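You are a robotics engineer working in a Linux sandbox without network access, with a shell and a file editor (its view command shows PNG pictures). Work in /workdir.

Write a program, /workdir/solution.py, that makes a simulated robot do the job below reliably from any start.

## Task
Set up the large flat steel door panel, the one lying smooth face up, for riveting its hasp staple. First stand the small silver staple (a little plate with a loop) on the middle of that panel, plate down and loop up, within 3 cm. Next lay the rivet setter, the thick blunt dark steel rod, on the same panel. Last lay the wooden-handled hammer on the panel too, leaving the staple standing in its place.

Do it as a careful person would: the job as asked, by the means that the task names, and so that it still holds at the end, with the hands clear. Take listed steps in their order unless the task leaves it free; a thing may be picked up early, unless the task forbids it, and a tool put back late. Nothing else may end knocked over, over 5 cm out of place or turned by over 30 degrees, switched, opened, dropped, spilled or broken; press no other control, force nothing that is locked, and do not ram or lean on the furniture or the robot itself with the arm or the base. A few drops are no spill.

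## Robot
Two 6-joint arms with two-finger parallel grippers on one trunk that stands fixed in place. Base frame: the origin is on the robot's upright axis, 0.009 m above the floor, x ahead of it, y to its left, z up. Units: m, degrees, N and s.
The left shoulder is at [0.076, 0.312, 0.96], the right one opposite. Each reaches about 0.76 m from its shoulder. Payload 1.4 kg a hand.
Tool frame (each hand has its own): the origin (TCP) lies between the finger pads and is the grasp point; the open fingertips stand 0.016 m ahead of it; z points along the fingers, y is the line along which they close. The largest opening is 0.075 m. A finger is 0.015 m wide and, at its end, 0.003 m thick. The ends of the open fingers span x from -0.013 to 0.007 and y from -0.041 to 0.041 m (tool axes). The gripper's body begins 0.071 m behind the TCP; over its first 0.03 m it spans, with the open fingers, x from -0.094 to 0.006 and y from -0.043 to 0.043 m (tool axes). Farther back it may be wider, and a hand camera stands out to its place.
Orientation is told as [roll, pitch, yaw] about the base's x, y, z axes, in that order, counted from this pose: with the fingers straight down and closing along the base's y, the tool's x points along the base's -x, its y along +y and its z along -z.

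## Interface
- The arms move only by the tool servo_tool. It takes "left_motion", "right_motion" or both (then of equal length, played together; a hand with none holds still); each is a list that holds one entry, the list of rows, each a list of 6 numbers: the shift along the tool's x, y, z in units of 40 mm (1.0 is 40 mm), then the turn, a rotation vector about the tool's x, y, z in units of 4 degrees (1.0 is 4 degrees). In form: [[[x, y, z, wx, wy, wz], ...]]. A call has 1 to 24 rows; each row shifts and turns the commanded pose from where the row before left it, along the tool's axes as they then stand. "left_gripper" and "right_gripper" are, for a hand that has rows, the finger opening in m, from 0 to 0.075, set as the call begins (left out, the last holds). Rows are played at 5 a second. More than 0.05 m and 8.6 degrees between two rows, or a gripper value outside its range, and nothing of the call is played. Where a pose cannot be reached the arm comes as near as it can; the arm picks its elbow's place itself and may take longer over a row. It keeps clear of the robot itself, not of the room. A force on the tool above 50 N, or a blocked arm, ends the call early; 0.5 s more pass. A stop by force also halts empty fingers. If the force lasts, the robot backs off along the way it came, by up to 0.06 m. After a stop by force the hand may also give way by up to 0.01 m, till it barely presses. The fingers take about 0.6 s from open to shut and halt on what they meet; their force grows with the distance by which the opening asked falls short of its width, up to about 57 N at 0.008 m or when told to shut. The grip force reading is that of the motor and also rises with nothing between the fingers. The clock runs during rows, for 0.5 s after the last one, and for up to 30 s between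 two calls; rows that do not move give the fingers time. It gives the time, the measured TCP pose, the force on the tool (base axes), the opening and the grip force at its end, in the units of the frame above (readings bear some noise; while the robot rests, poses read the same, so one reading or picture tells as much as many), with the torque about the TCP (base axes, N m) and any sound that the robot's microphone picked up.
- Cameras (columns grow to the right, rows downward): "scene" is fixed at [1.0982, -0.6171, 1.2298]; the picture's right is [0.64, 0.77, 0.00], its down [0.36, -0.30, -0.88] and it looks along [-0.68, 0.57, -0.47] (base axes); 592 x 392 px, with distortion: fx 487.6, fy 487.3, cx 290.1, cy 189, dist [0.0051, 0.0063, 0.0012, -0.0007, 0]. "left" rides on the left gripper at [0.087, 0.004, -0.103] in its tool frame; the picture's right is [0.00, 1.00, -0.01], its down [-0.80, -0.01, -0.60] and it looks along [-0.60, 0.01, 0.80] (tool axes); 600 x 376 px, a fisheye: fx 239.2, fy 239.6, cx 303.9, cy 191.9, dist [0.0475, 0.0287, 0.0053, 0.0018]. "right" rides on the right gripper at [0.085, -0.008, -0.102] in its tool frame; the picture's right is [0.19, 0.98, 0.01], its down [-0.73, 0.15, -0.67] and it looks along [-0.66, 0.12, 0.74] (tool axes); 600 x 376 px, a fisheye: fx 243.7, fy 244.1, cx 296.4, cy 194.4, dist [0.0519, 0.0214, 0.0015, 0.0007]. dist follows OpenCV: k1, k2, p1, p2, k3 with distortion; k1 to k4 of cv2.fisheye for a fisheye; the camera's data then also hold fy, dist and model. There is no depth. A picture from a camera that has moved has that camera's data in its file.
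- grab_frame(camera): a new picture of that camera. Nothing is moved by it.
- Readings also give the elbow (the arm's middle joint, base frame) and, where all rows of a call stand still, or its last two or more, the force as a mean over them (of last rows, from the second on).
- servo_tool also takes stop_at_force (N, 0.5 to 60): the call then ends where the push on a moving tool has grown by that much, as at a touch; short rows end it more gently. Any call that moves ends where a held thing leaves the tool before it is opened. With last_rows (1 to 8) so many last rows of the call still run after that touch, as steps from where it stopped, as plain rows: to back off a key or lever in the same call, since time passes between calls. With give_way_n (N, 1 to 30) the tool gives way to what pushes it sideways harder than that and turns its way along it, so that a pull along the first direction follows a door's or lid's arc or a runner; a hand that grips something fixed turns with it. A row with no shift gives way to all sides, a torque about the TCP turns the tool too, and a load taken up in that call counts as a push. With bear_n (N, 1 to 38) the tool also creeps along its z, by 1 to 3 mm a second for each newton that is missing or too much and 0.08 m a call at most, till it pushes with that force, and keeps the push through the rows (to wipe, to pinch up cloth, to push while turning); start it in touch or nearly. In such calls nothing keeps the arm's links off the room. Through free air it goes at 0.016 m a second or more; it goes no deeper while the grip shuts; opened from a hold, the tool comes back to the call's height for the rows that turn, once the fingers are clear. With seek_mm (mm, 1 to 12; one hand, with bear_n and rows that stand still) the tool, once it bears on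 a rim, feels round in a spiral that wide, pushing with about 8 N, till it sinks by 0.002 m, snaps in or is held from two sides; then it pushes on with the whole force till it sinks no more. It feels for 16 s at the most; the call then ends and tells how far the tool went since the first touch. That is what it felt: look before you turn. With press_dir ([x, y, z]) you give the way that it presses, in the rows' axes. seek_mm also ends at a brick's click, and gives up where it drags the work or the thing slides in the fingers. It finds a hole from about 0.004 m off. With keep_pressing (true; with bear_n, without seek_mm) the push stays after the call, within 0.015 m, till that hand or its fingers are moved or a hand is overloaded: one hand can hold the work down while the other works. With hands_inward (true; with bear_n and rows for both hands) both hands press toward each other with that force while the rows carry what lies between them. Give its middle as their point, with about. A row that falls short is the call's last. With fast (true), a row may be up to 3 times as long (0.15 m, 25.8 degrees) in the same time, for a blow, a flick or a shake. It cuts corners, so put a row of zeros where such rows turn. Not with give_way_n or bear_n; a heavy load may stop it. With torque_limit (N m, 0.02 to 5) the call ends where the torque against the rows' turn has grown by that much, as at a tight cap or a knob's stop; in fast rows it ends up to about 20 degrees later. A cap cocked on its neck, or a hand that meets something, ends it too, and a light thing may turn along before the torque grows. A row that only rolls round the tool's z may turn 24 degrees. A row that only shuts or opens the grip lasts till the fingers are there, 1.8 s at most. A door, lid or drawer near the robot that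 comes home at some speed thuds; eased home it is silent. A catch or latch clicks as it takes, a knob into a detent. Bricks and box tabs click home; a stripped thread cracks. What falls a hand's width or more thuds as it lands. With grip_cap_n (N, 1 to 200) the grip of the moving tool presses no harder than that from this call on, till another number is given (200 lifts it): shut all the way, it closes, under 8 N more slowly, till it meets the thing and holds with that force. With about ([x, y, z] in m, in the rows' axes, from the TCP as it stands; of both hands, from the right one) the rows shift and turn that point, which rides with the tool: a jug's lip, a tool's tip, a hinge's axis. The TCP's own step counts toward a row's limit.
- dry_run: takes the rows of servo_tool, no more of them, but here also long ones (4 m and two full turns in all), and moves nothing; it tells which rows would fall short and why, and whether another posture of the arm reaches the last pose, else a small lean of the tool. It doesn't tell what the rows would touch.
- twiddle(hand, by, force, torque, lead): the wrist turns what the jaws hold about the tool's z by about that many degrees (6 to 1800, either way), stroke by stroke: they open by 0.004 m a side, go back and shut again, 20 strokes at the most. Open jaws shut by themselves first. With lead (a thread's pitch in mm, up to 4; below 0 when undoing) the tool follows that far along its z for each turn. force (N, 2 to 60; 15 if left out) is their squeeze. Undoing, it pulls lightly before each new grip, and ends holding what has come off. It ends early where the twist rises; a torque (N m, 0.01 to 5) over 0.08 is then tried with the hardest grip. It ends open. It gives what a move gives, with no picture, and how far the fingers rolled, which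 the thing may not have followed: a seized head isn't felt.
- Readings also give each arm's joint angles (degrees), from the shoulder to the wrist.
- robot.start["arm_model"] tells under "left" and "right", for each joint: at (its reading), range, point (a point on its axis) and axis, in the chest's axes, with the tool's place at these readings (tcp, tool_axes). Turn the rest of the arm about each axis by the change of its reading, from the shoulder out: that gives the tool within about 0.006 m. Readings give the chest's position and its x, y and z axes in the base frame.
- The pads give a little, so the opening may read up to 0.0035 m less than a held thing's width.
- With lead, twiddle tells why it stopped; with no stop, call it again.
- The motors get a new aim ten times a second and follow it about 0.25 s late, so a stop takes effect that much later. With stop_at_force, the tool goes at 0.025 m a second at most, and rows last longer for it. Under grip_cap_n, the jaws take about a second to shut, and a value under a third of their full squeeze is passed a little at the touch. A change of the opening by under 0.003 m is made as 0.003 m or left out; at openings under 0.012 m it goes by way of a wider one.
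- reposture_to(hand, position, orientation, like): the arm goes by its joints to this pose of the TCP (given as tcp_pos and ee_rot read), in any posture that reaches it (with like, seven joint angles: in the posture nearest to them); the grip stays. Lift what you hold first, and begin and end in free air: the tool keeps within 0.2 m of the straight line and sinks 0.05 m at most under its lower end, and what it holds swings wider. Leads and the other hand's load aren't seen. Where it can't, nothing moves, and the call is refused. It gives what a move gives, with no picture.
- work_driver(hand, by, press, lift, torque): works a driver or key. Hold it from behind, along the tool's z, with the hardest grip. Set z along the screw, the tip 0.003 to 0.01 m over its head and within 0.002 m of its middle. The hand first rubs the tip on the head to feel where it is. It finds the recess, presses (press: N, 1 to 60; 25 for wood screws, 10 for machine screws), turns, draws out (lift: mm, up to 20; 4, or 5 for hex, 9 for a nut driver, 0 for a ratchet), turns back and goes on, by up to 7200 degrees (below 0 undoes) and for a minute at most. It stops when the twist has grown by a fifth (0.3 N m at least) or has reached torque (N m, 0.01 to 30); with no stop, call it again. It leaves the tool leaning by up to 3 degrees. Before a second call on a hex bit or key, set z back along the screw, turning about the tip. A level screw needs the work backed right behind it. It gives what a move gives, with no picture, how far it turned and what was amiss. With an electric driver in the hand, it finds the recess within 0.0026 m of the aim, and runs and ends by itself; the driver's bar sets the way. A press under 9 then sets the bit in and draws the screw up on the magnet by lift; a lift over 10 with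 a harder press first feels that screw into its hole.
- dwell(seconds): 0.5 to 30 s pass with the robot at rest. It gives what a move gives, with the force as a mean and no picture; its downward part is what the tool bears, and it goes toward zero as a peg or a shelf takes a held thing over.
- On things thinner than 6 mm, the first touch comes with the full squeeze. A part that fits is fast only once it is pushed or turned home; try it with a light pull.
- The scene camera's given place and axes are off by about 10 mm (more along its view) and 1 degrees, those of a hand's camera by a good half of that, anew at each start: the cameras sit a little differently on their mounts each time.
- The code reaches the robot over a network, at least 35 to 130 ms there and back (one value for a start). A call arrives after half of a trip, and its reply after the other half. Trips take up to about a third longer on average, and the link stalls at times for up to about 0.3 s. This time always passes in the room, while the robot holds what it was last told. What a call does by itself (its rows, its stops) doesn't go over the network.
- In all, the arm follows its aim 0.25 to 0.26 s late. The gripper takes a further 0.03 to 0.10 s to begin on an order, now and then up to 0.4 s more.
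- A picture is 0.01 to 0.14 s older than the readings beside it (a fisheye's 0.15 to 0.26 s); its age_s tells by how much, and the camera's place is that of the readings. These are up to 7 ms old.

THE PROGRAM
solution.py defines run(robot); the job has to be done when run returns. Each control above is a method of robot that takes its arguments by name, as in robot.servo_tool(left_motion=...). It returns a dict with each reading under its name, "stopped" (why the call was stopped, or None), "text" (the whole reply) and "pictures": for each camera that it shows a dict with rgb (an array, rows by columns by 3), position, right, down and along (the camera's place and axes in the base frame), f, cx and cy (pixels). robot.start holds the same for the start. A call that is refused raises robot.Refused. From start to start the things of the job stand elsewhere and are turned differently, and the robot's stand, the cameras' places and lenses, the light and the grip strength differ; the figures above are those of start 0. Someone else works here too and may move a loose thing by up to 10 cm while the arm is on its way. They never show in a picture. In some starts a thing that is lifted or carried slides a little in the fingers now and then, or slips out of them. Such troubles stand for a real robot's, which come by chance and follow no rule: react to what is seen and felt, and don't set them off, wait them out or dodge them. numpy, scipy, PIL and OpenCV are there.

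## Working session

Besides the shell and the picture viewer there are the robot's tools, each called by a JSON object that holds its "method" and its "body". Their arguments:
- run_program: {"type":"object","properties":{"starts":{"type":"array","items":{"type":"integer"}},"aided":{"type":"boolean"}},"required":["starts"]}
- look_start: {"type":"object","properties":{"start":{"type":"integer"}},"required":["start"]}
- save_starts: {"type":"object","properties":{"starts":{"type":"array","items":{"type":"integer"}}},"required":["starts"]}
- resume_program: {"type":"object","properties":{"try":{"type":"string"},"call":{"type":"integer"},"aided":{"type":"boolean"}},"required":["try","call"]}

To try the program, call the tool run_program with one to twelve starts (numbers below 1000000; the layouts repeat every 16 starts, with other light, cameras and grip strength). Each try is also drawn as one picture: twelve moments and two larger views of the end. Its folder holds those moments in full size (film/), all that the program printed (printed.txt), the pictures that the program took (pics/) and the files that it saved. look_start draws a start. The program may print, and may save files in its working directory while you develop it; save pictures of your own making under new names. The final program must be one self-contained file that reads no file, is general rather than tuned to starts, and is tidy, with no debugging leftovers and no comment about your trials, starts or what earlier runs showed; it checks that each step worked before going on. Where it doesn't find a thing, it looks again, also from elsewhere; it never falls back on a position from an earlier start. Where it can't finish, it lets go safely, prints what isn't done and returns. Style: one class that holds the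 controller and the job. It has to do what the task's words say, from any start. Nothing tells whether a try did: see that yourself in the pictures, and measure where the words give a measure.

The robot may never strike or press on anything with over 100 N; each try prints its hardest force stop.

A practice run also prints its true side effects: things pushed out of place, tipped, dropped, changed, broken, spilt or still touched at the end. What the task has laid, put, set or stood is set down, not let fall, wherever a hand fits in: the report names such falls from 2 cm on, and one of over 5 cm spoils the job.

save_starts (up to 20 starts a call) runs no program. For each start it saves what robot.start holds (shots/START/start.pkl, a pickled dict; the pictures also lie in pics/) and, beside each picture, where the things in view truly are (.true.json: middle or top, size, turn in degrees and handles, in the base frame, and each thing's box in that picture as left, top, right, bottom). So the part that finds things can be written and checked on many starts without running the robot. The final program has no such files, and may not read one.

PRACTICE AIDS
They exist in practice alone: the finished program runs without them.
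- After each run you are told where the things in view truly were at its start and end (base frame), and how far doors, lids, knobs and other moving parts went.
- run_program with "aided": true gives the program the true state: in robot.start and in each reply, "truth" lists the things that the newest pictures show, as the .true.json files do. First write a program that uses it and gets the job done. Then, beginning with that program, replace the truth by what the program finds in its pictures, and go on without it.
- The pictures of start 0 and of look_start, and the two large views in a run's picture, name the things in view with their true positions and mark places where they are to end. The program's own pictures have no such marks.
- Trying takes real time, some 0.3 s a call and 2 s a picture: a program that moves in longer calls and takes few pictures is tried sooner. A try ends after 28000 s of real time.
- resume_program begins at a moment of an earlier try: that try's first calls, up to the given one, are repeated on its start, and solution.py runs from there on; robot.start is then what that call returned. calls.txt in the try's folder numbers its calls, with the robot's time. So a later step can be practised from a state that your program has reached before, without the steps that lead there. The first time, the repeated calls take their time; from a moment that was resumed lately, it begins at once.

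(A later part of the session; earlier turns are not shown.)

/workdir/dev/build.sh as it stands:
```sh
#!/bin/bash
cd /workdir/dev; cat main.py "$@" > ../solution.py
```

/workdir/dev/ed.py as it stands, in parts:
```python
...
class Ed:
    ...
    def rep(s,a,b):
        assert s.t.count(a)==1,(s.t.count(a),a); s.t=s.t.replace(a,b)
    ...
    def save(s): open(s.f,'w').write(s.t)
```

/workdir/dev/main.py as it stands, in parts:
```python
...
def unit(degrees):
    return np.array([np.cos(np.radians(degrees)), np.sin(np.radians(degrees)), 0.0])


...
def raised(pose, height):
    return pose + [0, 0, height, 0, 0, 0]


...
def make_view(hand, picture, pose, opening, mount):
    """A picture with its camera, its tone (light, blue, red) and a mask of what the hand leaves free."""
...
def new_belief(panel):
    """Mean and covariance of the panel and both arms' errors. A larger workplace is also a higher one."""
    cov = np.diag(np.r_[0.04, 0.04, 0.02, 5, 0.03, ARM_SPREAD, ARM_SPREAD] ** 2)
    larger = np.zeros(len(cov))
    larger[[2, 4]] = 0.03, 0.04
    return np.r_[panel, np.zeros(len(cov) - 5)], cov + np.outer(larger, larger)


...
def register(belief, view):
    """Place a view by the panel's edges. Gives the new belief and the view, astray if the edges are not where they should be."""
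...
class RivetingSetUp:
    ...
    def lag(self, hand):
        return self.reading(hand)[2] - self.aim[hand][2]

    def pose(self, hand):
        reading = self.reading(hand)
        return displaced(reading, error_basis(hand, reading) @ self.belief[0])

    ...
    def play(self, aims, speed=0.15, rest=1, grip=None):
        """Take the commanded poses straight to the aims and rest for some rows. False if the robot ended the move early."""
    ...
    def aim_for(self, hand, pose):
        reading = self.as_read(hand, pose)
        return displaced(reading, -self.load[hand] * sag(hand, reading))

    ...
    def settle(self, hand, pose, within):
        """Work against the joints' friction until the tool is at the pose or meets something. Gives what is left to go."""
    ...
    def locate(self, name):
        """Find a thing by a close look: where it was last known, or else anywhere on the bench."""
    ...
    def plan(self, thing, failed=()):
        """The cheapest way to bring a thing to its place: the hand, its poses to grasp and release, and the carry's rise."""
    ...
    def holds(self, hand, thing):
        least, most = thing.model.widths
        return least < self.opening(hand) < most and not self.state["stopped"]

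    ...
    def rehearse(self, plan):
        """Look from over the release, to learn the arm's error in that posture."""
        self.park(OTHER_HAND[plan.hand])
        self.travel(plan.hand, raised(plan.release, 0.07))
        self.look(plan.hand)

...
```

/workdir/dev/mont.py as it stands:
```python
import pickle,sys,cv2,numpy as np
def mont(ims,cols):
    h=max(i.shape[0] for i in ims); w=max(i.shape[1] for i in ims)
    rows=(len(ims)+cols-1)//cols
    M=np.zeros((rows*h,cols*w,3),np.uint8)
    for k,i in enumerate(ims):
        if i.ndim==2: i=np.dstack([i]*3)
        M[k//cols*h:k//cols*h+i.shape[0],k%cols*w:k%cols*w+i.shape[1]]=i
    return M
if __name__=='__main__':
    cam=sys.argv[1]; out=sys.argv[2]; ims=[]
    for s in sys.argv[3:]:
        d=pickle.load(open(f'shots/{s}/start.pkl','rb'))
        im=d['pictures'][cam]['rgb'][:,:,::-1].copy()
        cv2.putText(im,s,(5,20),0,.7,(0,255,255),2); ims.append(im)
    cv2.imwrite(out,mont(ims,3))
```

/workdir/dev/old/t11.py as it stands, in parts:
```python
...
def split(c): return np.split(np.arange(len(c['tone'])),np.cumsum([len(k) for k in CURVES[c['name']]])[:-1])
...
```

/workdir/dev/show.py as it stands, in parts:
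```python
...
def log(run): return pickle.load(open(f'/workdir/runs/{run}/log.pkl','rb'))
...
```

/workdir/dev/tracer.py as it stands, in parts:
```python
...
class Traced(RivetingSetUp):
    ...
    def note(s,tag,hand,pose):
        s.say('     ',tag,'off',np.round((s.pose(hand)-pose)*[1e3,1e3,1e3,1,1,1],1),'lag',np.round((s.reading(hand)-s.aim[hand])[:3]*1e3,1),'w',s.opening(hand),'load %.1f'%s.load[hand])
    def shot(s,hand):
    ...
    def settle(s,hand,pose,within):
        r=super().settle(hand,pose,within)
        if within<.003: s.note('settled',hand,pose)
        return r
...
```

```bash
cd /workdir/dev; grep -c ASTRAY ../runs/0{09,11,12,15,20}_*/trace.txt | grep -v ":0"; grep -h ASTRAY ../runs/0{15,20}_*/trace.txt; cat show.py; python show.py 020_start230 13 20 25 19
```

```text
../runs/009_start201/trace.txt:4
../runs/011_start202/trace.txt:2
../runs/012_start209/trace.txt:1
../runs/015_start223/trace.txt:1
../runs/020_start230/trace.txt:4
  85.9    look 19 left st_hover gain 0 ASTRAY panel [  0.553   0.002   0.838 -84.612   1.133]
  53.7    look 13 left st_close0 gain 0 ASTRAY panel [  0.652  -0.047   0.864 -85.857   1.141]
  72.4    look 18 left P gain 0 ASTRAY panel [  0.658  -0.045   0.861 -84.383   1.144]
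  81.1    look 20 left st_close0 gain 0 ASTRAY panel [  0.653  -0.047   0.867 -84.447   1.129]
  99.5    look 25 left P gain 0 ASTRAY panel [  0.657  -0.046   0.862 -84.643   1.14 ]
# show.py RUN i j k ... -> dev/a.png : logged pictures with the fitted outlines
import sys,pickle; sys.path.insert(0,'/workdir/dev')
from main import *
from mont import mont
def lview(l):
    v=make_view(l['cam'],l['pic'],l['pose'],l['opening'],l.get('mount',np.zeros(3)))
    if 'placed' in l: v.place,v.axes,v.panel=l['placed']
    return v
def dots(im,px,col):
    for p in px:
        if np.all(np.abs(p)<5000): cv2.circle(im,tuple(np.round(p).astype(int).tolist()),1,col,-1)
def draw(l,text,marks=True):
    im=l['pic']['rgb'][:,:,::-1].astype(np.uint8).copy()
    if 'placed' in l and marks:
        v=lview(l); dots(im,panel_outline(v,v.panel)[0][::2],(0,255,0))
        for n,o,y,L in l.get('things',[]):
            dots(im,to_pixels(v,np.vstack([silhouette(c*v.panel[4],y if np.ndim(y) else yaw_axes(y),v.place-o)[0] for p in MODELS[n].parts[:2 if n=='hammer' else 1] for c in p[0]])[::2]+o),{'staple':(0,0,255),'setter':(255,0,255),'hammer':(255,255,0)}[n])
    cv2.putText(im,text,(5,20),0,.6,(0,255,255),1); return im
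def log(run): return pickle.load(open(f'/workdir/runs/{run}/log.pkl','rb'))
if __name__=='__main__':
    ims=[]
    for a in sys.argv[1:]:
        if '_' in a: run=a; L=log(a)
        else: ims.append(draw(L[int(a)],f"{run} {a} {L[int(a)]['tag']}"))
    cv2.imwrite('/workdir/dev/a.png',mont(ims,2 if len(ims)<5 else 3))
```

View /workdir/dev/a.png

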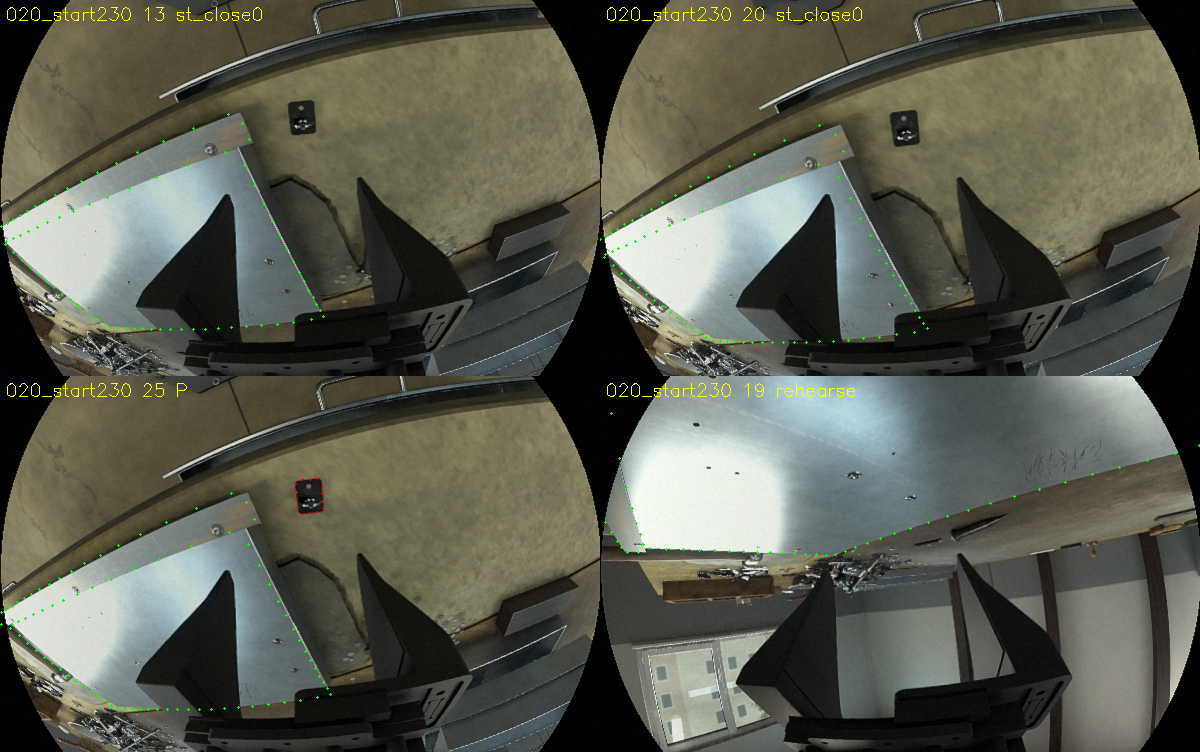

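```bash
cd /workdir/dev; cat > t23.py <<'E'
import glob,sys
from show import *
import main
np.set_printoptions(suppress=True,precision=2,linewidth=200)
rng=np.random.default_rng(0)
last={}
fo=main.fit_outline
def spy(*a):
    f=fo(*a); last['f']=f; return f
main.fit_outline=spy
R=[]
for run in sorted(glob.glob('../runs/020_*')+glob.glob('../runs/015_*')):
    run=run.split('/')[-1]; L=log(run)
    mount={l['cam']:l['mount'] for l in L if 'mount' in l}; p0=next(l['placed'][2] for l in L if 'placed' in l)
    b=new_belief(p0)
    for i,l in enumerate(L):
        v=make_view(l['cam'],l['pic'],l['pose'],l['opening'],mount[l['cam']])
        g=SimpleNamespace(**vars(v)); g.free=v.free*(cv2.erode(l['pic']['rgb'].min(axis=2).astype(np.uint8),np.ones((7,7),np.uint8))<215)
        nb,pv=register(b,v); f=last['f']
        if i>=4 and f.seen>=45 and v.place[2]-b[0][2]>.06:
            register(b,g); fg=last['f']
            m=b[0].copy(); m[:2]+=rng.uniform(.05,.1)*unit(rng.uniform(0,360))[:2]
            register((m,b[1]),v); n=last['f']; register((m,b[1]),g); ng=last['f']
            R.append((f.match,fg.match,n.match*(n.seen>=45),ng.match*(ng.seen>=45)))
            if f.match<.78: print(run,i,l['tag'],f.seen,fg.seen,np.array(R[-1]),l['pic']['rgb'].min(axis=2).max())
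        b=nb
R=np.array(R); print(len(R)); print(np.percentile(R,[0,1,5,25,50,75,95,99,100],axis=0))
E
OMP_NUM_THREADS=1 python t23.py
```

```text
015_start212 7 S 107 107 [0.76 0.76 0.27 0.27] 255
015_start212 25 ha_hover 51 51 [0.72 0.72 0.   0.  ] 255
015_start212 26 ha_close0 67 67 [0.65 0.65 0.1  0.14] 249
015_start212 27 st_close0 90 90 [0.56 0.56 0.57 0.56] 255
015_start212 28 st_high0 108 108 [0.77 0.77 0.23 0.23] 250
015_start212 31 ha_close0 67 67 [0.65 0.65 0.09 0.13] 255
015_start215 22 ha_hover 88 88 [0.7  0.7  0.47 0.47] 255
015_start219 16 st_close0 94 94 [0.75 0.75 0.43 0.43] 245
015_start219 23 st_close0 90 90 [0.78 0.78 0.24 0.28] 255
015_start219 24 se_close0 100 100 [0.76 0.76 0.08 0.1 ] 255
015_start220 22 ha_hover 101 101 [0.76 0.76 0.49 0.49] 224
015_start222 13 st_hover 119 101 [0.73 0.86 0.45 0.56] 243
015_start223 17 rehearse 84 84 [0.78 0.78 0.11 0.14] 233
015_start223 19 st_hover 114 96 [0.7  0.83 0.41 0.41] 234
015_start223 28 se_close0 76 76 [0.77 0.77 0.14 0.15] 243
020_start225 19 ha_hover 141 141 [0.74 0.74 0.18 0.18] 205
020_start228 6 S 85 85 [0.72 0.72 0.11 0.11] 224
020_start228 15 st_close0 113 104 [0.75 0.81 0.2  0.21] 237
020_start228 34 st_close0 101 101 [0.74 0.74 0.09 0.09] 248
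020_start229 12 rehearse 86 86 [0.76 0.76 0.34 0.43] 255
020_start229 23 se_close0 118 118 [0.74 0.74 0.09 0.1 ] 225
020_start230 13 st_close0 104 103 [0.65 0.65 0.17 0.17] 234
020_start230 18 P 105 95 [0.67 0.74 0.54 0.61] 246
020_start230 20 st_close0 99 86 [0.69 0.79 0.31 0.31] 252
020_start230 25 P 105 100 [0.69 0.73 0.57 0.61] 236
020_start230 36 ha_hover 90 90 [0.76 0.76 0.32 0.32] 252
020_start230 38 ha_hover 87 87 [0.78 0.78 0.37 0.37] 255
020_start230 39 ha_close0 116 116 [0.77 0.77 0.19 0.2 ] 236
020_start231 19 ha_hover 82 82 [0.76 0.76 0.42 0.42] 224
020_start232 14 st_close0 78 78 [0.77 0.77 0.53 0.53] 247
020_start232 21 st_close0 79 79 [0.76 0.76 0.14 0.14] 255
020_start233 15 st_close0 80 80 [0.76 0.76 0.09 0.09] 226
020_start233 24 st_close0 79 79 [0.77 0.77 0.06 0.06] 228
020_start233 25 se_close0 81 81 [0.77 0.77 0.46 0.46] 202
020_start235 12 rehearse 84 84 [0.75 0.75 0.37 0.42] 247
020_start235 15 st_close0 83 83 [0.74 0.74 0.09 0.1 ] 246
020_start235 22 st_close0 80 80 [0.77 0.77 0.08 0.08] 245
367
[[0.56 0.56 0.   0.  ]
 [0.66 0.69 0.   0.  ]
 [0.75 0.76 0.   0.  ]
 [0.83 0.83 0.09 0.09]
 [0.86 0.86 0.2  0.21]
 [0.89 0.89 0.38 0.4 ]
 [0.92 0.92 0.55 0.58]
 [0.93 0.93 0.74 0.74]
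 [0.95 0.95 0.82 0.82]]
```

```bash
cd /workdir/dev; cat ed.py; cat > e6.py <<'E'
from ed import Ed
e=Ed()
e.rep("view.gain, view.astray = fit.gain * found, telling and not found","view.gain, view.astray = fit.gain * found, telling and fit.match < 0.63")
e.rep("""            pressing = self.lag(hand) > 0.011 and miss[2] < 0 or np.linalg.norm((aim - self.aim_for(hand, pose))[:3]) > 0.022
            if np.abs(miss[:3]).max() < within or pressing or not self.play({hand: aim}, speed=0.04):
""","""            pressing = (self.lag(hand) > 0.011 and miss[2] < 0 or np.linalg.norm((aim - self.aim_for(hand, pose))[:3]) > 0.022
                        or np.linalg.norm(self.state[f"{hand}_wrist_force"]) > FRICTION)
            if np.abs(miss[:3]).max() < within or pressing or not self.play({hand: aim}, speed=0.04):
""")
e.rep("SKID = 0.009 ","FRICTION = 20.0  # the most that the joints' friction shows as force on an empty hand\nSKID = 0.009 ")
e.rep("""        self.settle(hand, approach, 0.004)
        self.play({hand: self.aim[hand] + plan.grasp - self.pose(hand)}, speed=0.04)
        if self.settle(hand, plan.grasp, 0.002) > 0.01:
""","""        self.settle(hand, approach, 0.004)
        self.settle(hand, raised(plan.grasp, 0.013), 0.003)
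        if self.settle(hand, plan.grasp, 0.002) > 0.011:
""")
e.rep("""rest=4, grip=0.0)
        return self.holds(hand, thing)
""","""rest=4, grip=0.0)
        high = self.pose(hand)[2] - plan.grasp[2]
        plan.grasp, plan.release = raised(plan.grasp, high), raised(plan.release, high)
        return self.holds(hand, thing)
""")
e.rep("""                self.locate(name)
            self.rehearse(self.plan(self.things["staple"]))
""","""                self.rehearse(self.plan(self.locate(name)))
""")
e.save()
E
python e6.py; sed -i "s/'w',s.opening(hand),'load %.1f'%s.load\[hand\])/'w',s.opening(hand),'load %.1f'%s.load[hand],'F %.0f'%np.linalg.norm(s.state[hand+'_wrist_force']))/; s/if within<.003: s.note('settled',hand,pose)/s.note('settled%d'%(within*1000),hand,pose)/" tracer.py; ./build.sh tracer.py; diff old/main_v3.py main.py
```

```text
import re
class Ed:
    def __init__(s,f='/workdir/dev/main.py'): s.f=f; s.t=open(f).read()
    def rep(s,a,b):
        assert s.t.count(a)==1,(s.t.count(a),a); s.t=s.t.replace(a,b)
    def fn(s,name,new):
        "replace a whole def (module level or method)"
        m=re.findall(r'^( *)def %s\('%name,s.t,re.M); ind=re.match(' *',new.lstrip('\n'))[0] if new.strip() else m[0]
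        m=re.search(r'^%sdef %s\(.*\n(?:(?:%s +.*)?\n)*'%(ind,name,ind),s.t,re.M); assert m,name
        tail=re.search(r'\n*$',m[0])[0]
        s.t=s.t[:m.start()]+(new.strip('\n')+tail if new.strip() else '')+s.t[m.end():]
    def save(s): open(s.f,'w').write(s.t)
401c401
<     view.gain, view.astray = fit.gain * found, telling and not found
---
>     view.gain, view.astray = fit.gain * found, telling and fit.match < 0.63
639a640
> FRICTION = 20.0  # the most that the joints' friction shows as force on an empty hand
744c745,746
<             pressing = self.lag(hand) > 0.011 and miss[2] < 0 or np.linalg.norm((aim - self.aim_for(hand, pose))[:3]) > 0.022
---
>             pressing = (self.lag(hand) > 0.011 and miss[2] < 0 or np.linalg.norm((aim - self.aim_for(hand, pose))[:3]) > 0.022
>                         or np.linalg.norm(self.state[f"{hand}_wrist_force"]) > FRICTION)
1039,1040c1041,1042
<         self.play({hand: self.aim[hand] + plan.grasp - self.pose(hand)}, speed=0.04)
<         if self.settle(hand, plan.grasp, 0.002) > 0.01:
---
>         self.settle(hand, raised(plan.grasp, 0.013), 0.003)
>         if self.settle(hand, plan.grasp, 0.002) > 0.011:
1045a1048,1049
>         high = self.pose(hand)[2] - plan.grasp[2]
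>         plan.grasp, plan.release = raised(plan.grasp, high), raised(plan.release, high)
1157,1158c1161
<                 self.locate(name)
<             self.rehearse(self.plan(self.things["staple"]))
---
>                 self.rehearse(self.plan(self.locate(name)))
```

{"method": "run_program", "body": {"starts": [227,228,212,230]}}

```text
start 227: the program ran to its end; ended at 202 s after 135 calls; force stops 0; side effects: none; picture: runs/022_start227/film.png
truly, at the start (base frame, m): hasp staple middle [0.321, 0.468, 0.766], turned -63.0 degrees; steel cabinet door panel middle [0.485, 0.043, 0.771], turned -86.0 degrees; rivet snap middle [0.503, 0.378, 0.77], turned -86.0 degrees; ball-pein hammer middle [0.425, -0.335, 0.767], turned -8.0 degrees; punched disc middle [0.583, 0.399, 0.756], turned -10.0 degrees; old punched disc middle [0.582, 0.41, 0.756], turned -53.0 degrees; punched disc middle [0.57, 0.436, 0.756], turned -62.0 degrees; punched disc middle [0.581, 0.437, 0.756], turned 123.0 degrees; punched disc middle [0.633, 0.402, 0.756], turned -42.0 degrees; old punched disc middle [0.631, 0.418, 0.756], turned -106.0 degrees; punched disc middle [0.647, 0.395, 0.756], turned -36.0 degrees; punched disc middle [0.649, 0.416, 0.756], turned -39.0 degrees
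truly, at the end (base frame, m): hasp staple middle [0.484, 0.045, 0.797], turned -121.0 degrees; steel cabinet door panel middle [0.485, 0.043, 0.771], turned -86.0 degrees; rivet snap middle [0.514, 0.214, 0.801], turned -90.0 degrees; ball-pein hammer middle [0.483, -0.068, 0.799], turned -26.0 degrees; old punched disc middle [0.49, 0.361, 0.756], turned 33.0 degrees; punched disc middle [0.515, 0.418, 0.756], turned -77.0 degrees; punched disc middle [0.514, 0.359, 0.756], turned -64.0 degrees; old punched disc middle [0.507, 0.331, 0.756], turned -47.0 degrees; old punched disc middle [0.532, 0.406, 0.756], turned -6.0 degrees; old punched disc middle [0.535, 0.42, 0.756], turned -50.0 degrees; old punched disc middle [0.531, 0.461, 0.756], turned -17.0 degrees; old punched disc middle [0.524, 0.345, 0.756], turned -84.0 degrees; punched disc middle [0.537, 0.433, 0.756], turned -44.0 degrees; punched disc middle [0.536, 0.443, 0.756], turned -56.0 degrees; black hinge middle [0.503, -0.569, 0.764], turned -47.0 degrees; old punched disc middle [0.539, 0.453, 0.756], turned -45.0 degrees
truly, parts that move: left drawer slides from 0 (shut) to 320 (open) mm: 0 at the start, 0 to 0 on the way, 0 at the end; hinge leaf turns from 0 (shut) to -180 (open) degrees: 0 at the start, 0 to 0 on the way, 0 at the end; hinge leaf turns from 0 (shut) to -180 (open) degrees: 0 at the start, 0 to 0 on the way, 0 at the end; hinge leaf turns from 0 (shut) to -180 (open) degrees: -58.2 at the start, -58.2 to -58.2 on the way, -58.2 at the end; hinge leaf turns from 0 (shut) to -180 (open) degrees: -87.1 at the start, -87.1 to -87.1 on the way, -87.1 at the end; hinge leaf turns from 0 (shut) to -180 (open) degrees: 0 at the start, 0 to 0 on the way, 0 at the end; hinge leaf turns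 from 0 (shut) to -180 (open) degrees: -87.1 at the start, -87.1 to -87.1 on the way, -87.1 at the end; hinge leaf turns from 0 (shut) to -180 (open) degrees: -17.1 at the start, -17.1 to -17.1 on the way, -17.1 at the end

start 228: the program ran to its end; ended at 242 s after 152 calls; force stops 0; side effects: none; picture: runs/022_start228/film.png
truly, at the start (base frame, m): hasp staple middle [0.352, 0.37, 0.751], turned -35.0 degrees; steel cabinet door panel middle [0.495, 0.003, 0.756], turned -83.0 degrees; rivet snap middle [0.494, 0.331, 0.755], turned -83.0 degrees; ball-pein hammer middle [0.452, -0.324, 0.753], turned -7.0 degrees; left drawer middle [0.445, 0.39, 0.561], slid to 0.0374 (shut 0.0, open 0.313)
truly, at the end (base frame, m): hasp staple middle [0.49, 0.0, 0.782], turned -124.0 degrees; steel cabinet door panel middle [0.495, 0.003, 0.756], turned -83.0 degrees; rivet snap middle [0.508, 0.164, 0.786], turned -89.0 degrees; ball-pein hammer middle [0.487, -0.092, 0.783], turned -23.0 degrees; old punched disc middle [0.475, 0.364, 0.742], turned -70.0 degrees; punched disc middle [0.484, 0.38, 0.742], turned -23.0 degrees; old punched disc middle [0.496, 0.411, 0.742], turned -40.0 degrees; old punched disc middle [0.462, 0.309, 0.742], turned -62.0 degrees; old punched disc middle [0.517, 0.413, 0.742], turned -14.0 degrees; old punched disc middle [0.522, 0.443, 0.742], turned 135.0 degrees; punched disc middle [0.523, 0.427, 0.742], turned -45.0 degrees; punched disc middle [0.523, 0.396, 0.742], turned -52.0 degrees; old punched disc middle [0.526, 0.406, 0.742], turned -42.0 degrees; punched disc middle [0.524, 0.386, 0.742], turned -41.0 degrees; old punched disc middle [0.523, 0.373, 0.742], turned -46.0 degrees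; punched disc middle [0.53, 0.437, 0.742], turned 5.0 degrees
truly, parts that move: left drawer slides from 0 (shut) to 313 (open) mm: 37.4 at the start, 37.4 to 37.4 on the way, 37.4 at the end; hinge leaf turns from 0 (shut) to -180 (open) degrees: 0 at the start, 0 to 0 on the way, 0 at the end; hinge leaf turns from 0 (shut) to -180 (open) degrees: 0 at the start, 0 to 0 on the way, 0 at the end; hinge leaf turns from 0 (shut) to -180 (open) degrees: -58.8 at the start, -58.8 to -58.8 on the way, -58.8 at the end; hinge leaf turns from 0 (shut) to -180 (open) degrees: -86.9 at the start, -86.9 to -86.9 on the way, -86.9 at the end; hinge leaf turns from 0 (shut) to -180 (open) degrees: 0 at the start, 0 to 0 on the way, 0 at the end; hinge leaf turns from 0 (shut) to -180 (open) degrees: 0 at the start, 0 to 0 on the way, 0 at the end; hinge leaf turns from 0 (shut) to -180 (open) degrees: -18.3 at the start, -18.3 to -18.3 on the way, -18.3 at the end

start 212: the program ran to its end; ended at 232 s after 149 calls; force stops 0; side effects: none; picture: runs/022_start212/film.png
truly, at the start (base frame, m): hasp staple middle [0.352, 0.37, 0.751], turned -35.0 degrees; steel cabinet door panel middle [0.495, 0.003, 0.756], turned -83.0 degrees; rivet snap middle [0.494, 0.331, 0.755], turned -83.0 degrees; ball-pein hammer middle [0.452, -0.324, 0.753], turned -7.0 degrees; old punched disc middle [0.475, 0.364, 0.742], turned -70.0 degrees; old punched disc middle [0.537, 0.315, 0.742], turned -10.0 degrees; old punched disc middle [0.538, 0.357, 0.742], turned -45.0 degrees; punched disc middle [0.524, 0.386, 0.742], turned -41.0 degrees; punched disc middle [0.539, 0.368, 0.742], turned -73.0 degrees; punched disc middle [0.533, 0.378, 0.742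], turned -67.0 degrees; punched disc middle [0.523, 0.396, 0.742], turned -52.0 degrees; old punched disc middle [0.588, 0.288, 0.742], turned -120.0 degrees; old punched disc middle [0.517, 0.413, 0.742], turned -14.0 degrees; old punched disc middle [0.526, 0.406, 0.742], turned -42.0 degrees; old punched disc middle [0.588, 0.304, 0.742], turned -88.0 degrees; punched disc middle [0.594, 0.314, 0.742], turned -31.0 degrees
truly, at the end (base frame, m): hasp staple middle [0.497, 0.004, 0.782], turned -125.0 degrees; steel cabinet door panel middle [0.495, 0.003, 0.756], turned -83.0 degrees; rivet snap middle [0.501, 0.168, 0.786], turned -89.0 degrees; ball-pein hammer middle [0.485, -0.094, 0.784], turned -23.0 degrees; old punched disc middle [0.475, 0.364, 0.742], turned -70.0 degrees; punched disc middle [0.484, 0.38, 0.742], turned -23.0 degrees; old punched disc middle [0.462, 0.309, 0.742], turned -62.0 degrees; old punched disc middle [0.496, 0.411, 0.742], turned -40.0 degrees; old punched disc middle [0.517, 0.413, 0.742], turned -14.0 degrees; punched disc middle [0.523, 0.427, 0.742], turned -45.0 degrees; old punched disc middle [0.522, 0.443, 0.742], turned 135.0 degrees; punched disc middle [0.523, 0.396, 0.742], turned -52.0 degrees; old punched disc middle [0.526, 0.406, 0.742], turned -42.0 degrees; punched disc middle [0.524, 0.386, 0.742], turned -41.0 degrees; old punched disc middle [0.523, 0.373, 0.742], turned -46.0 degrees; punched disc middle [0.53, 0.437, 0.742], turned 5.0 degrees
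truly, parts that move: hinge leaf turns from 0 (shut) to -180 (open) degrees: 0 at the start, 0 to 0 on the way, 0 at the end; hinge leaf turns from 0 (shut) to -180 (open) degrees: 0 at the start, 0 to 0 on the way, 0 at the end; hinge leaf turns from 0 (shut) to -180 (open) degrees: -58.8 at the start, -58.8 to -58.8 on the way, -58.8 at the end; hinge leaf turns from 0 (shut) to -180 (open) degrees: 0 at the start, 0 to 0 on the way, 0 at the end; hinge leaf turns from 0 (shut) to -180 (open) degrees: -86.9 at the start, -86.9 to -86.9 on the way, -86.9 at the end; hinge leaf turns from 0 (shut) to -180 (open) degrees: 0 at the start, 0 to 0 on the way, 0 at the end; hinge leaf turns from 0 (shut) to -180 (open) degrees: -18.3 at the start, -18.3 to -18.3 on the way, -18.3 at the end; hinge leaf turns from 0 (shut) to -180 (open) degrees: 0 at the start, 0 to 0 on the way, 0 at the end

start 230: the program ran to its end; ended at 308 s after 182 calls; force stops 0; side effects: none; picture: runs/022_start230/film.png
truly, at the start (base frame, m): hasp staple middle [0.492, 0.263, 0.837], turned 174.0 degrees; steel cabinet door panel middle [0.652, -0.042, 0.843], turned -85.0 degrees; rivet snap middle [0.665, 0.319, 0.841], turned -85.0 degrees; ball-pein hammer middle [0.598, -0.436, 0.839], turned 11.0 degrees; tape measure middle [0.526, 0.275, 0.638], turned -85.0 degrees; punched disc middle [0.71, 0.369, 0.826], turned 110.0 degrees; left drawer middle [0.6, 0.385, 0.627], slid to 0.0551 (shut 0.0, open 0.345); old punched disc middle [0.701, 0.442, 0.826], turned 133.0 degrees; old punched disc middle [0.713, 0.419, 0.826], turned -40.0 degrees; punched disc middle [0.734, 0.359, 0.826], turned -14.0 degrees; old punched disc middle [0.727, 0.39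, 0.826], turned -46.0 degrees; punched disc middle [0.751, 0.343, 0.826], turned 171.0 degrees; old punched disc middle [0.751, 0.354, 0.826], turned -52.0 degrees; punched disc middle [0.749, 0.384, 0.826], turned 123.0 degrees; old punched disc middle [0.764, 0.312, 0.826], turned -43.0 degrees; pliers middle [0.521, 0.514, 0.613], turned -77.0 degrees
truly, at the end (base frame, m): 
truly, parts that move: left drawer slides from 0 (shut) to 345 (open) mm: 55.1 at the start, 55.1 to 55.1 on the way, 55.1 at the end; hinge leaf turns from 0 (shut) to -180 (open) degrees: 0 at the start, 0 to 0 on the way, 0 at the end; hinge leaf turns from 0 (shut) to -180 (open) degrees: 0 at the start, 0 to 0 on the way, 0 at the end; hinge leaf turns from 0 (shut) to -180 (open) degrees: -86 at the start, -86 to -86 on the way, -86 at the end; hinge leaf turns from 0 (shut) to -180 (open) degrees: 0 at the start, 0 to 0 on the way, 0 at the end; front bolt guide slides from 30 (shut) to 89 (open) mm: 43.3 at the start, 43.3 to 87.9 on the way, 43.3 at the end; hinge leaf turns from 0 (shut) to -180 (open) degrees: -57.9 at the start, -57.9 to -57.9 on the way, -57.9 at the end; hinge leaf turns from 0 (shut) to -180 (open) degrees: -53.9 at the start, -53.9 to -53.9 on the way, -53.9 at the end
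```

```bash
cd /workdir; for s in 227 228 212 230; do echo == $s; grep -E "settled[23]|rehearse|TAKEN|LOST|!!|shift|ASTRAY|END" runs/022_start$s/trace.txt | cut -c1-130; done; grep LOCATED runs/022_start230/trace.txt | tail -3
```

```text
== 227
  34.0    look 9 right rehearse gain 33  panel [  0.487   0.043   0.784 -86.402   1.057]
  45.0    look 11 left rehearse gain 43  panel [  0.485   0.043   0.785 -86.487   1.054]
  56.1    look 13 left rehearse gain 50  panel [  0.485   0.041   0.785 -86.326   1.055]
  62.1     shift [0.7 0.  0. ] shows True steep 0.84 staple [0.319 0.469 0.755] yaw 30 L 0.86
  64.8       settled3 off [-0.6  0.4 -0.6  0.1 -0.2 -0. ] lag [0.2 1.7 2.8] w 0.0256 load 0.0 F 2
  66.0       settled2 off [-0.8  0.5 -0.6  0.   0.5  0.1] lag [-0.5  2.1  2.3] w 0.0256 load 0.0 F 2
  67.5       TAKEN off [-0.4  1.5  0.   0.1  0.3  0.1] lag [ 0.4  1.1 -0.3] w 0.0013 load 0.0 F 1
 103.6     shift [0.  1.2 0. ] shows True steep 0.85 setter [0.502 0.381 0.755] yaw 175 L 0.61
 107.0       settled3 off [ 0.3  0.2  1.   0.  -0.1 -0.1] lag [2.1 0.2 6.4] w 0.0519 load 0.0 F 2
 108.2       settled2 off [-0.   0.2 -1.1 -0.1  0.3  0.1] lag [2.1 0.4 5.4] w 0.0519 load 0.0 F 4
 109.8       TAKEN off [ 0.2 -0.1  0.  -0.1  0.3  0.1] lag [ 0.2 -0.3  0.3] w 0.0244 load 0.0 F 0
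 142.9     shift [ 0.7 -4.7  0. ] shows True steep 0.62 hammer [ 0.548 -0.356  0.755] yaw 349 L 0.42
 148.5       settled3 off [ 0.1 -0.7 -0.8 -0.1 -0.   0. ] lag [0.2 0.1 2.6] w 0.0521 load 0.0 F 4
 150.6       settled2 off [-1.2 -0.4  1.9 -0.1  0.6  0. ] lag [-2.5 -0.8  6.7] w 0.0521 load 0.0 F 8
 152.2       TAKEN off [-1.   0.5  0.  -0.1  0.5  0. ] lag [0.2 0.9 0.9] w 0.0206 load 0.0 F 2
 202.3 END cpu 23 pictures 26
== 228
  35.4    look 9 right rehearse gain 31  panel [  0.5    -0.002   0.769 -83.025   1.036]
  47.1    look 11 left rehearse gain 53  panel [  0.499  -0.001   0.77  -83.386   1.033]
  57.8    look 13 left rehearse gain 47  panel [  0.491  -0.004   0.771 -84.386   1.033]
  66.1     shift [-0.7 -5.6  0. ] shows True steep 0.80 staple [0.351 0.364 0.742] yaw 52 L 0.92
  69.1       settled3 off [ 0.1 -0.6 -1.   0.1  0.   0.2] lag [2.  0.9 2.6] w 0.0262 load 0.0 F 2
  70.4       settled2 off [0.6 0.3 0.6 0.  0.  0.3] lag [2.5 1.  3.3] w 0.0262 load 0.0 F 2
  72.0       TAKEN off [-0.   0.5  0.   0.  -0.   0.2] lag [-0.6  0.2 -0.5] w 0.0011 load 0.0 F 1
 104.7     shift [1.2 3.6 0. ] shows True steep 0.81 setter [0.5   0.331 0.742] yaw -3 L 0.65
 108.5       settled3 off [ 2.4 -0.  -0.8  0.1  0.  -0.2] lag [ 1.3 -0.7  4.1] w 0.0519 load 0.0 F 5
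 110.8       settled2 off [ 0.2  0.8  0.2  0.1 -0.1 -0.1] lag [3.7 1.1 6.3] w 0.0519 load 0.0 F 2
 112.4       TAKEN off [ 1.6  1.3  0.   0.1 -0.4 -0.1] lag [ 1.4  0.5 -0.2] w 0.0238 load 0.0 F 3
 145.1     shift [ -2. -12.   0.] shows True steep 0.58 hammer [ 0.584 -0.345  0.742] yaw 350 L 0.34
 150.3       settled3 off [-2.2  1.2 -1.4 -0.2  0.7  0.1] lag [-1.   2.2  2.6] w 0.0517 load 0.0 F 6
 151.6       settled2 off [-2.3  0.8  9.9 -0.2  0.8  0.1] lag [-3.3  3.  12.5] w 0.0515 load 0.0 F 19
 153.2       NOT TAKEN off [-1.2  1.   0.  -0.3  0.5  0.1] lag [ 1.1  0.2 -0.4] w 0.0416 load 0.0 F 1
 164.4     shift None shows True steep 0.50 hammer [ 0.584 -0.341  0.742] yaw 360 L 0.24
 164.4       NOT TAKEN off [-3.4 -4.1 74.5  0.7  1.4 -0.3] lag [-1.3  2.5 -6.7] w 0.0519 load 0.0 F 4
 175.2     shift None shows True steep 0.49 hammer [ 0.582 -0.34   0.744] yaw 360 L 0.21
 179.4       settled3 off [-2.7  1.3 -1.8 -0.3 -0.2  0.3] lag [-0.2 -0.3  1.7] w 0.0519 load 0.0 F 5
 183.8       settled2 off [-3.1 -0.   0.5 -0.3  0.9  0. ] lag [-12.5  -0.    5.6] w 0.0519 load 0.0 F 22
 185.4       TAKEN off [ 0.6 -1.   0.  -0.4 -0.1 -0.1] lag [ 3.7 -0.8  2.3] w 0.0216 load 0.0 F 1
 241.5 END cpu 26 pictures 30
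== 212
  35.1    look 9 right rehearse gain 30  panel [  0.5    -0.001   0.772 -82.645   1.029]
  46.8    look 11 left rehearse gain 37  panel [  0.498  -0.      0.773 -83.168   1.028]
  57.0    look 13 left rehearse gain 54  panel [  0.49   -0.002   0.773 -84.215   1.028]
  65.3     shift [-1.4 -3.5  0. ] shows True steep 0.81 staple [0.349 0.365 0.744] yaw 52 L 0.91
  69.2       settled3 off [ 1.3  0.3  0.4 -0.  -0.2  0. ] lag [1.4 0.6 3.6] w 0.0262 load 0.0 F 2
  70.4       settled2 off [-0.8  0.7 -0.7  0.1 -0.1  0.2] lag [0.6 1.1 3. ] w 0.0262 load 0.0 F 4
  72.0       TAKEN off [-1.8  0.6  0.   0.2  0.   0.3] lag [-1.  -0.1 -0.9] w 0.0011 load 0.0 F 1
 104.7     shift [2.4 9.6 0. ] shows True steep 0.83 setter [0.497 0.331 0.744] yaw -3 L 0.61
 108.3       settled3 off [ 1.3  0.1  0.2 -0.1 -0.   0.1] lag [ 2.3 -0.2  7.4] w 0.052 load 0.0 F 2
 109.6       settled2 off [ 0.5  1.4 -1.7 -0.1  0.1  0.1] lag [2.8 1.  5.9] w 0.052 load 0.0 F 2
 111.2       TAKEN off [ 0.3  1.5  0.  -0.  -0.   0.1] lag [-0.2  0.1 -1.3] w 0.0237 load 0.0 F 2
 143.4     shift [-8.4 -7.5  0. ] shows True steep 0.61 hammer [ 0.57  -0.345  0.744] yaw 356 L 0.33
 147.5       settled3 off [-1.4  0.1  1.5  0.  -0.4  0. ] lag [-0.4  1.7  3.5] w 0.0515 load 0.0 F 1
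 150.8       settled2 off [-0.5  0.   2.3 -0.4  0.7  0.1] lag [-3.   2.1 12.7] w 0.0514 load 0.0 F 15
 152.4       NOT TAKEN off [ 0.3 -1.8  0.  -0.8  0.5  0.1] lag [ 0.8 -1.7 -0.6] w 0.0414 load 0.0 F 1
 164.1     shift [ -5.3 -10.    0. ] shows True steep 0.55 hammer [ 0.569 -0.347  0.744] yaw 352 L 0.36
 169.0       settled3 off [-1.5  1.8 -1.4 -0.1 -0.1  0.1] lag [0.8 2.8 4.3] w 0.0515 load 0.0 F 4
 174.4       settled2 off [ 0.2  0.1 -0.1  0.1  0.3  0.1] lag [-10.3   3.3   5. ] w 0.0515 load 0.0 F 14
 176.0       TAKEN off [ 4.7 -0.4  0.  -0.3 -0.9  0.3] lag [ 4.4 -0.2  4. ] w 0.0202 load 0.0 F 2
 231.8 END cpu 25 pictures 28
== 230
  38.1    look 9 right rehearse gain 0  panel [  0.655  -0.044   0.863 -85.79    1.14 ]
  58.1    look 14 left rehearse gain 40  panel [  0.652  -0.048   0.865 -85.841   1.137]
  68.3    look 16 left rehearse gain 49  panel [  0.65   -0.049   0.865 -85.791   1.137]
  78.6     shift [-1.4  4.1  0. ] shows True steep 0.69 staple [0.489 0.267 0.833] yaw 82 L 0.66
  82.8       settled3 off [ 0.6 -0.1  0.9 -0.2  0.1  0. ] lag [ 1.3 -2.8  6. ] w 0.0257 load 0.0 F 2
  84.1       settled2 off [-0.3 -0.1 -0.5 -0.3  0.   0.1] lag [ 0.9 -2.8  5.6] w 0.0257 load 0.0 F 2
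  85.7       TAKEN off [-0.2 -0.5  0.  -0.4  0.1  0.1] lag [ 0.1 -0.4  0.5] w 0.0014 load 0.0 F 1
 136.0     shift [9.2 0.3 0. ] shows True steep 0.66 setter [0.679 0.319 0.833] yaw 175 L 0.52
 137.7       settled3 off [ 0.5  0.3 25.3  0.2 -0.9 -0.3] lag [ 0.9 -0.6 11.4] w 0.052 load 0.0 F 2
 137.7       settled2 off [ 0.5  0.3 38.3  0.2 -0.9 -0.3] lag [ 0.9 -0.6 11.4] w 0.052 load 0.0 F 2
 138.7       NOT TAKEN off [ 0.7  0.  38.7  0.2 -0.8 -0.3] lag [ 0.2 -0.3  0.4] w 0.052 load 0.0 F 0
 147.4     shift [5.5 1.3 0. ] shows True steep 0.67 setter [0.671 0.319 0.833] yaw -6 L 0.46
 152.2       settled3 off [-0.4  0.3 -1.8  0.   0.5 -0.2] lag [ 1.  -1.3  8. ] w 0.052 load 0.0 F 3
 153.4       settled2 off [ 1.3  0.2  1.7 -0.   0.1  0. ] lag [ 2.3 -1.1  9.9] w 0.052 load 0.0 F 1
 155.1       TAKEN off [ 1.2 -0.6  0.  -0.2 -0.   0. ] lag [-0.1 -0.7 -0.2] w 0.0269 load 0.0 F 3
 190.2     shift [ 0.1 -5.7  0. ] shows True steep 0.47 hammer [ 0.71  -0.422  0.833] yaw 8 L 0.36
 196.8       settled3 off [ 1.7 -0.  -0.  -0.1  0.2  0. ] lag [ 0.1 -1.9  5.4] w 0.052 load 0.0 F 8
 199.2       settled2 off [-0.   0.  -0.8  0.   0.1  0.1] lag [ 1.1 -1.7  8.9] w 0.052 load 0.0 F 2
 200.8       TAKEN off [-0.4  3.2  0.   1.1 -0.1 -0.3] lag [-0.5  2.9  0.1] w 0.0262 load 0.0 F 4
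 307.6 END cpu 38 pictures 44
 286.4 LOCATED staple [ 0.653 -0.04   0.864] yaw 142 L 0.53 IN PLACE mid 0.002 margin 0.143
 294.9 LOCATED setter [0.676 0.138 0.864] yaw 3 L 0.53 IN PLACE mid 0.181 margin 0.084
 303.0 LOCATED hammer [ 0.758 -0.131  0.864] yaw 34 L 0.38 IN PLACE mid 0.139 margin 0.034
```

```bash
cd /workdir/dev; grep -E "look.*ha_|PLAN hammer|LOCATED hammer" ../runs/022_start228/trace.txt | cut -c1-170;  grep -E "look.*ha_|PLAN hammer|LOCATED hammer" ../runs/022_start212/trace.txt | cut -c1-170; python show.py 022_start228 20 21 23 9 022_start212 20 21
```

```text
  31.1    look 8 right ha_close0 gain 0  panel [  0.5    -0.001   0.768 -83.124   1.037]
  31.1 LOCATED hammer [ 0.59  -0.338  0.739] yaw 354 L 0.62  mid 0.349 margin -0.139
  31.1 PLAN hammer right cost 2.9 rise 0.046 [  0.553  -0.334   0.757   0.    -44.     -6.5  ] [  0.552  -0.135   0.786   0.    -44.    -38.124] gap 0.012
 141.3    look 20 right ha_close0 gain 0  panel [  0.498   0.001   0.77  -83.596   1.033]
 141.3 LOCATED hammer [ 0.587 -0.333  0.742] yaw 353 L 0.60  mid 0.346 margin -0.136
 141.3 PLAN hammer right cost 3.2 rise 0.046 [  0.55   -0.329   0.76    0.    -44.     -7.   ] [  0.565  -0.139   0.789   0.    -44.    -23.596] gap 0.012
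 145.1    look 21 right ha_hover gain 0  panel [  0.498   0.001   0.77  -83.596   1.033]
 160.7    look 22 right ha_close0 gain 0  panel [  0.498   0.001   0.77  -83.596   1.033]
 160.7 LOCATED hammer [ 0.596 -0.335  0.742] yaw 356 L 0.60  mid 0.350 margin -0.139
 160.7 PLAN hammer right cost 3.5 rise 0.047 [  0.538  -0.331   0.76    0.    -44.     -4.   ] [  0.545  -0.131   0.789   0.    -44.    -23.596] gap 0.013
 164.4    look 23 right ha_hover gain 25  panel [  0.5     0.004   0.773 -83.365   1.029]
 171.3    look 24 right ha_close0 gain 0  panel [  0.5     0.004   0.773 -83.365   1.029]
 171.3 LOCATED hammer [ 0.593 -0.336  0.744] yaw 354 L 0.56  mid 0.353 margin -0.144
 171.3 PLAN hammer right cost 3.9 rise 0.049 [  0.514  -0.329   0.763   0.    -44.     -5.5  ] [  0.527  -0.118   0.791   0.    -44.    -23.365] gap 0.013
 175.2    look 25 right ha_hover gain 33  panel [  0.5     0.004   0.773 -83.607   1.029]
 216.6    look 26 right ha_close0 gain 42  panel [  0.504   0.01    0.772 -82.847   1.03 ]
 216.6 LOCATED hammer [ 0.606 -0.134  0.772] yaw 336 L 0.63 IN PLACE mid 0.176 margin 0.025
 236.7    look 29 right ha_close0 gain 45  panel [  0.495   0.008   0.772 -82.87    1.035]
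 236.7 LOCATED hammer [ 0.599 -0.137  0.772] yaw 336 L 0.63 IN PLACE mid 0.177 margin 0.026
  31.0    look 8 right ha_close0 gain 27  panel [  0.502   0.002   0.771 -82.427   1.031]
  31.0 LOCATED hammer [ 0.583 -0.341  0.742] yaw 354 L 0.61  mid 0.353 margin -0.145
  31.0 PLAN hammer right cost 3.1 rise 0.048 [  0.546  -0.337   0.761   0.    -41.     -6.5  ] [  0.555  -0.131   0.79    0.    -41.    -37.427] gap 0.014
 139.6    look 20 right ha_close0 gain 25  panel [  0.496   0.004   0.773 -82.369   1.031]
 139.6 LOCATED hammer [ 0.582 -0.338  0.744] yaw 352 L 0.58  mid 0.353 margin -0.145
 139.6 PLAN hammer right cost 3.4 rise 0.048 [  0.546  -0.332   0.763   0.    -41.     -8.   ] [  0.576  -0.133   0.792   0.    -41.    -22.369] gap 0.014
 143.4    look 21 right ha_hover gain 0  panel [  0.496   0.004   0.773 -82.369   1.031]
 160.1    look 22 right ha_close0 gain 32  panel [  0.498   0.004   0.773 -82.454   1.031]
 160.1 LOCATED hammer [ 0.58  -0.338  0.744] yaw 352 L 0.59  mid 0.352 margin -0.144
 160.1 PLAN hammer right cost 3.9 rise 0.051 [  0.522  -0.33    0.763   0.    -41.     -8.   ] [  0.557  -0.125   0.792   0.    -41.    -22.454] gap 0.014
 164.1    look 23 right ha_hover gain 32  panel [  0.498   0.004   0.774 -82.666   1.029]
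 207.3    look 24 right ha_close0 gain 44  panel [  0.503   0.009   0.773 -82.591   1.03 ]
 207.3 LOCATED hammer [ 0.605 -0.136  0.773] yaw 336 L 0.68 IN PLACE mid 0.177 margin 0.025
 227.1    look 27 right ha_close0 gain 43  panel [  0.498   0.011   0.772 -82.645   1.033]
 227.1 LOCATED hammer [ 0.6   -0.135  0.772] yaw 336 L 0.65 IN PLACE mid 0.177 margin 0.025
```

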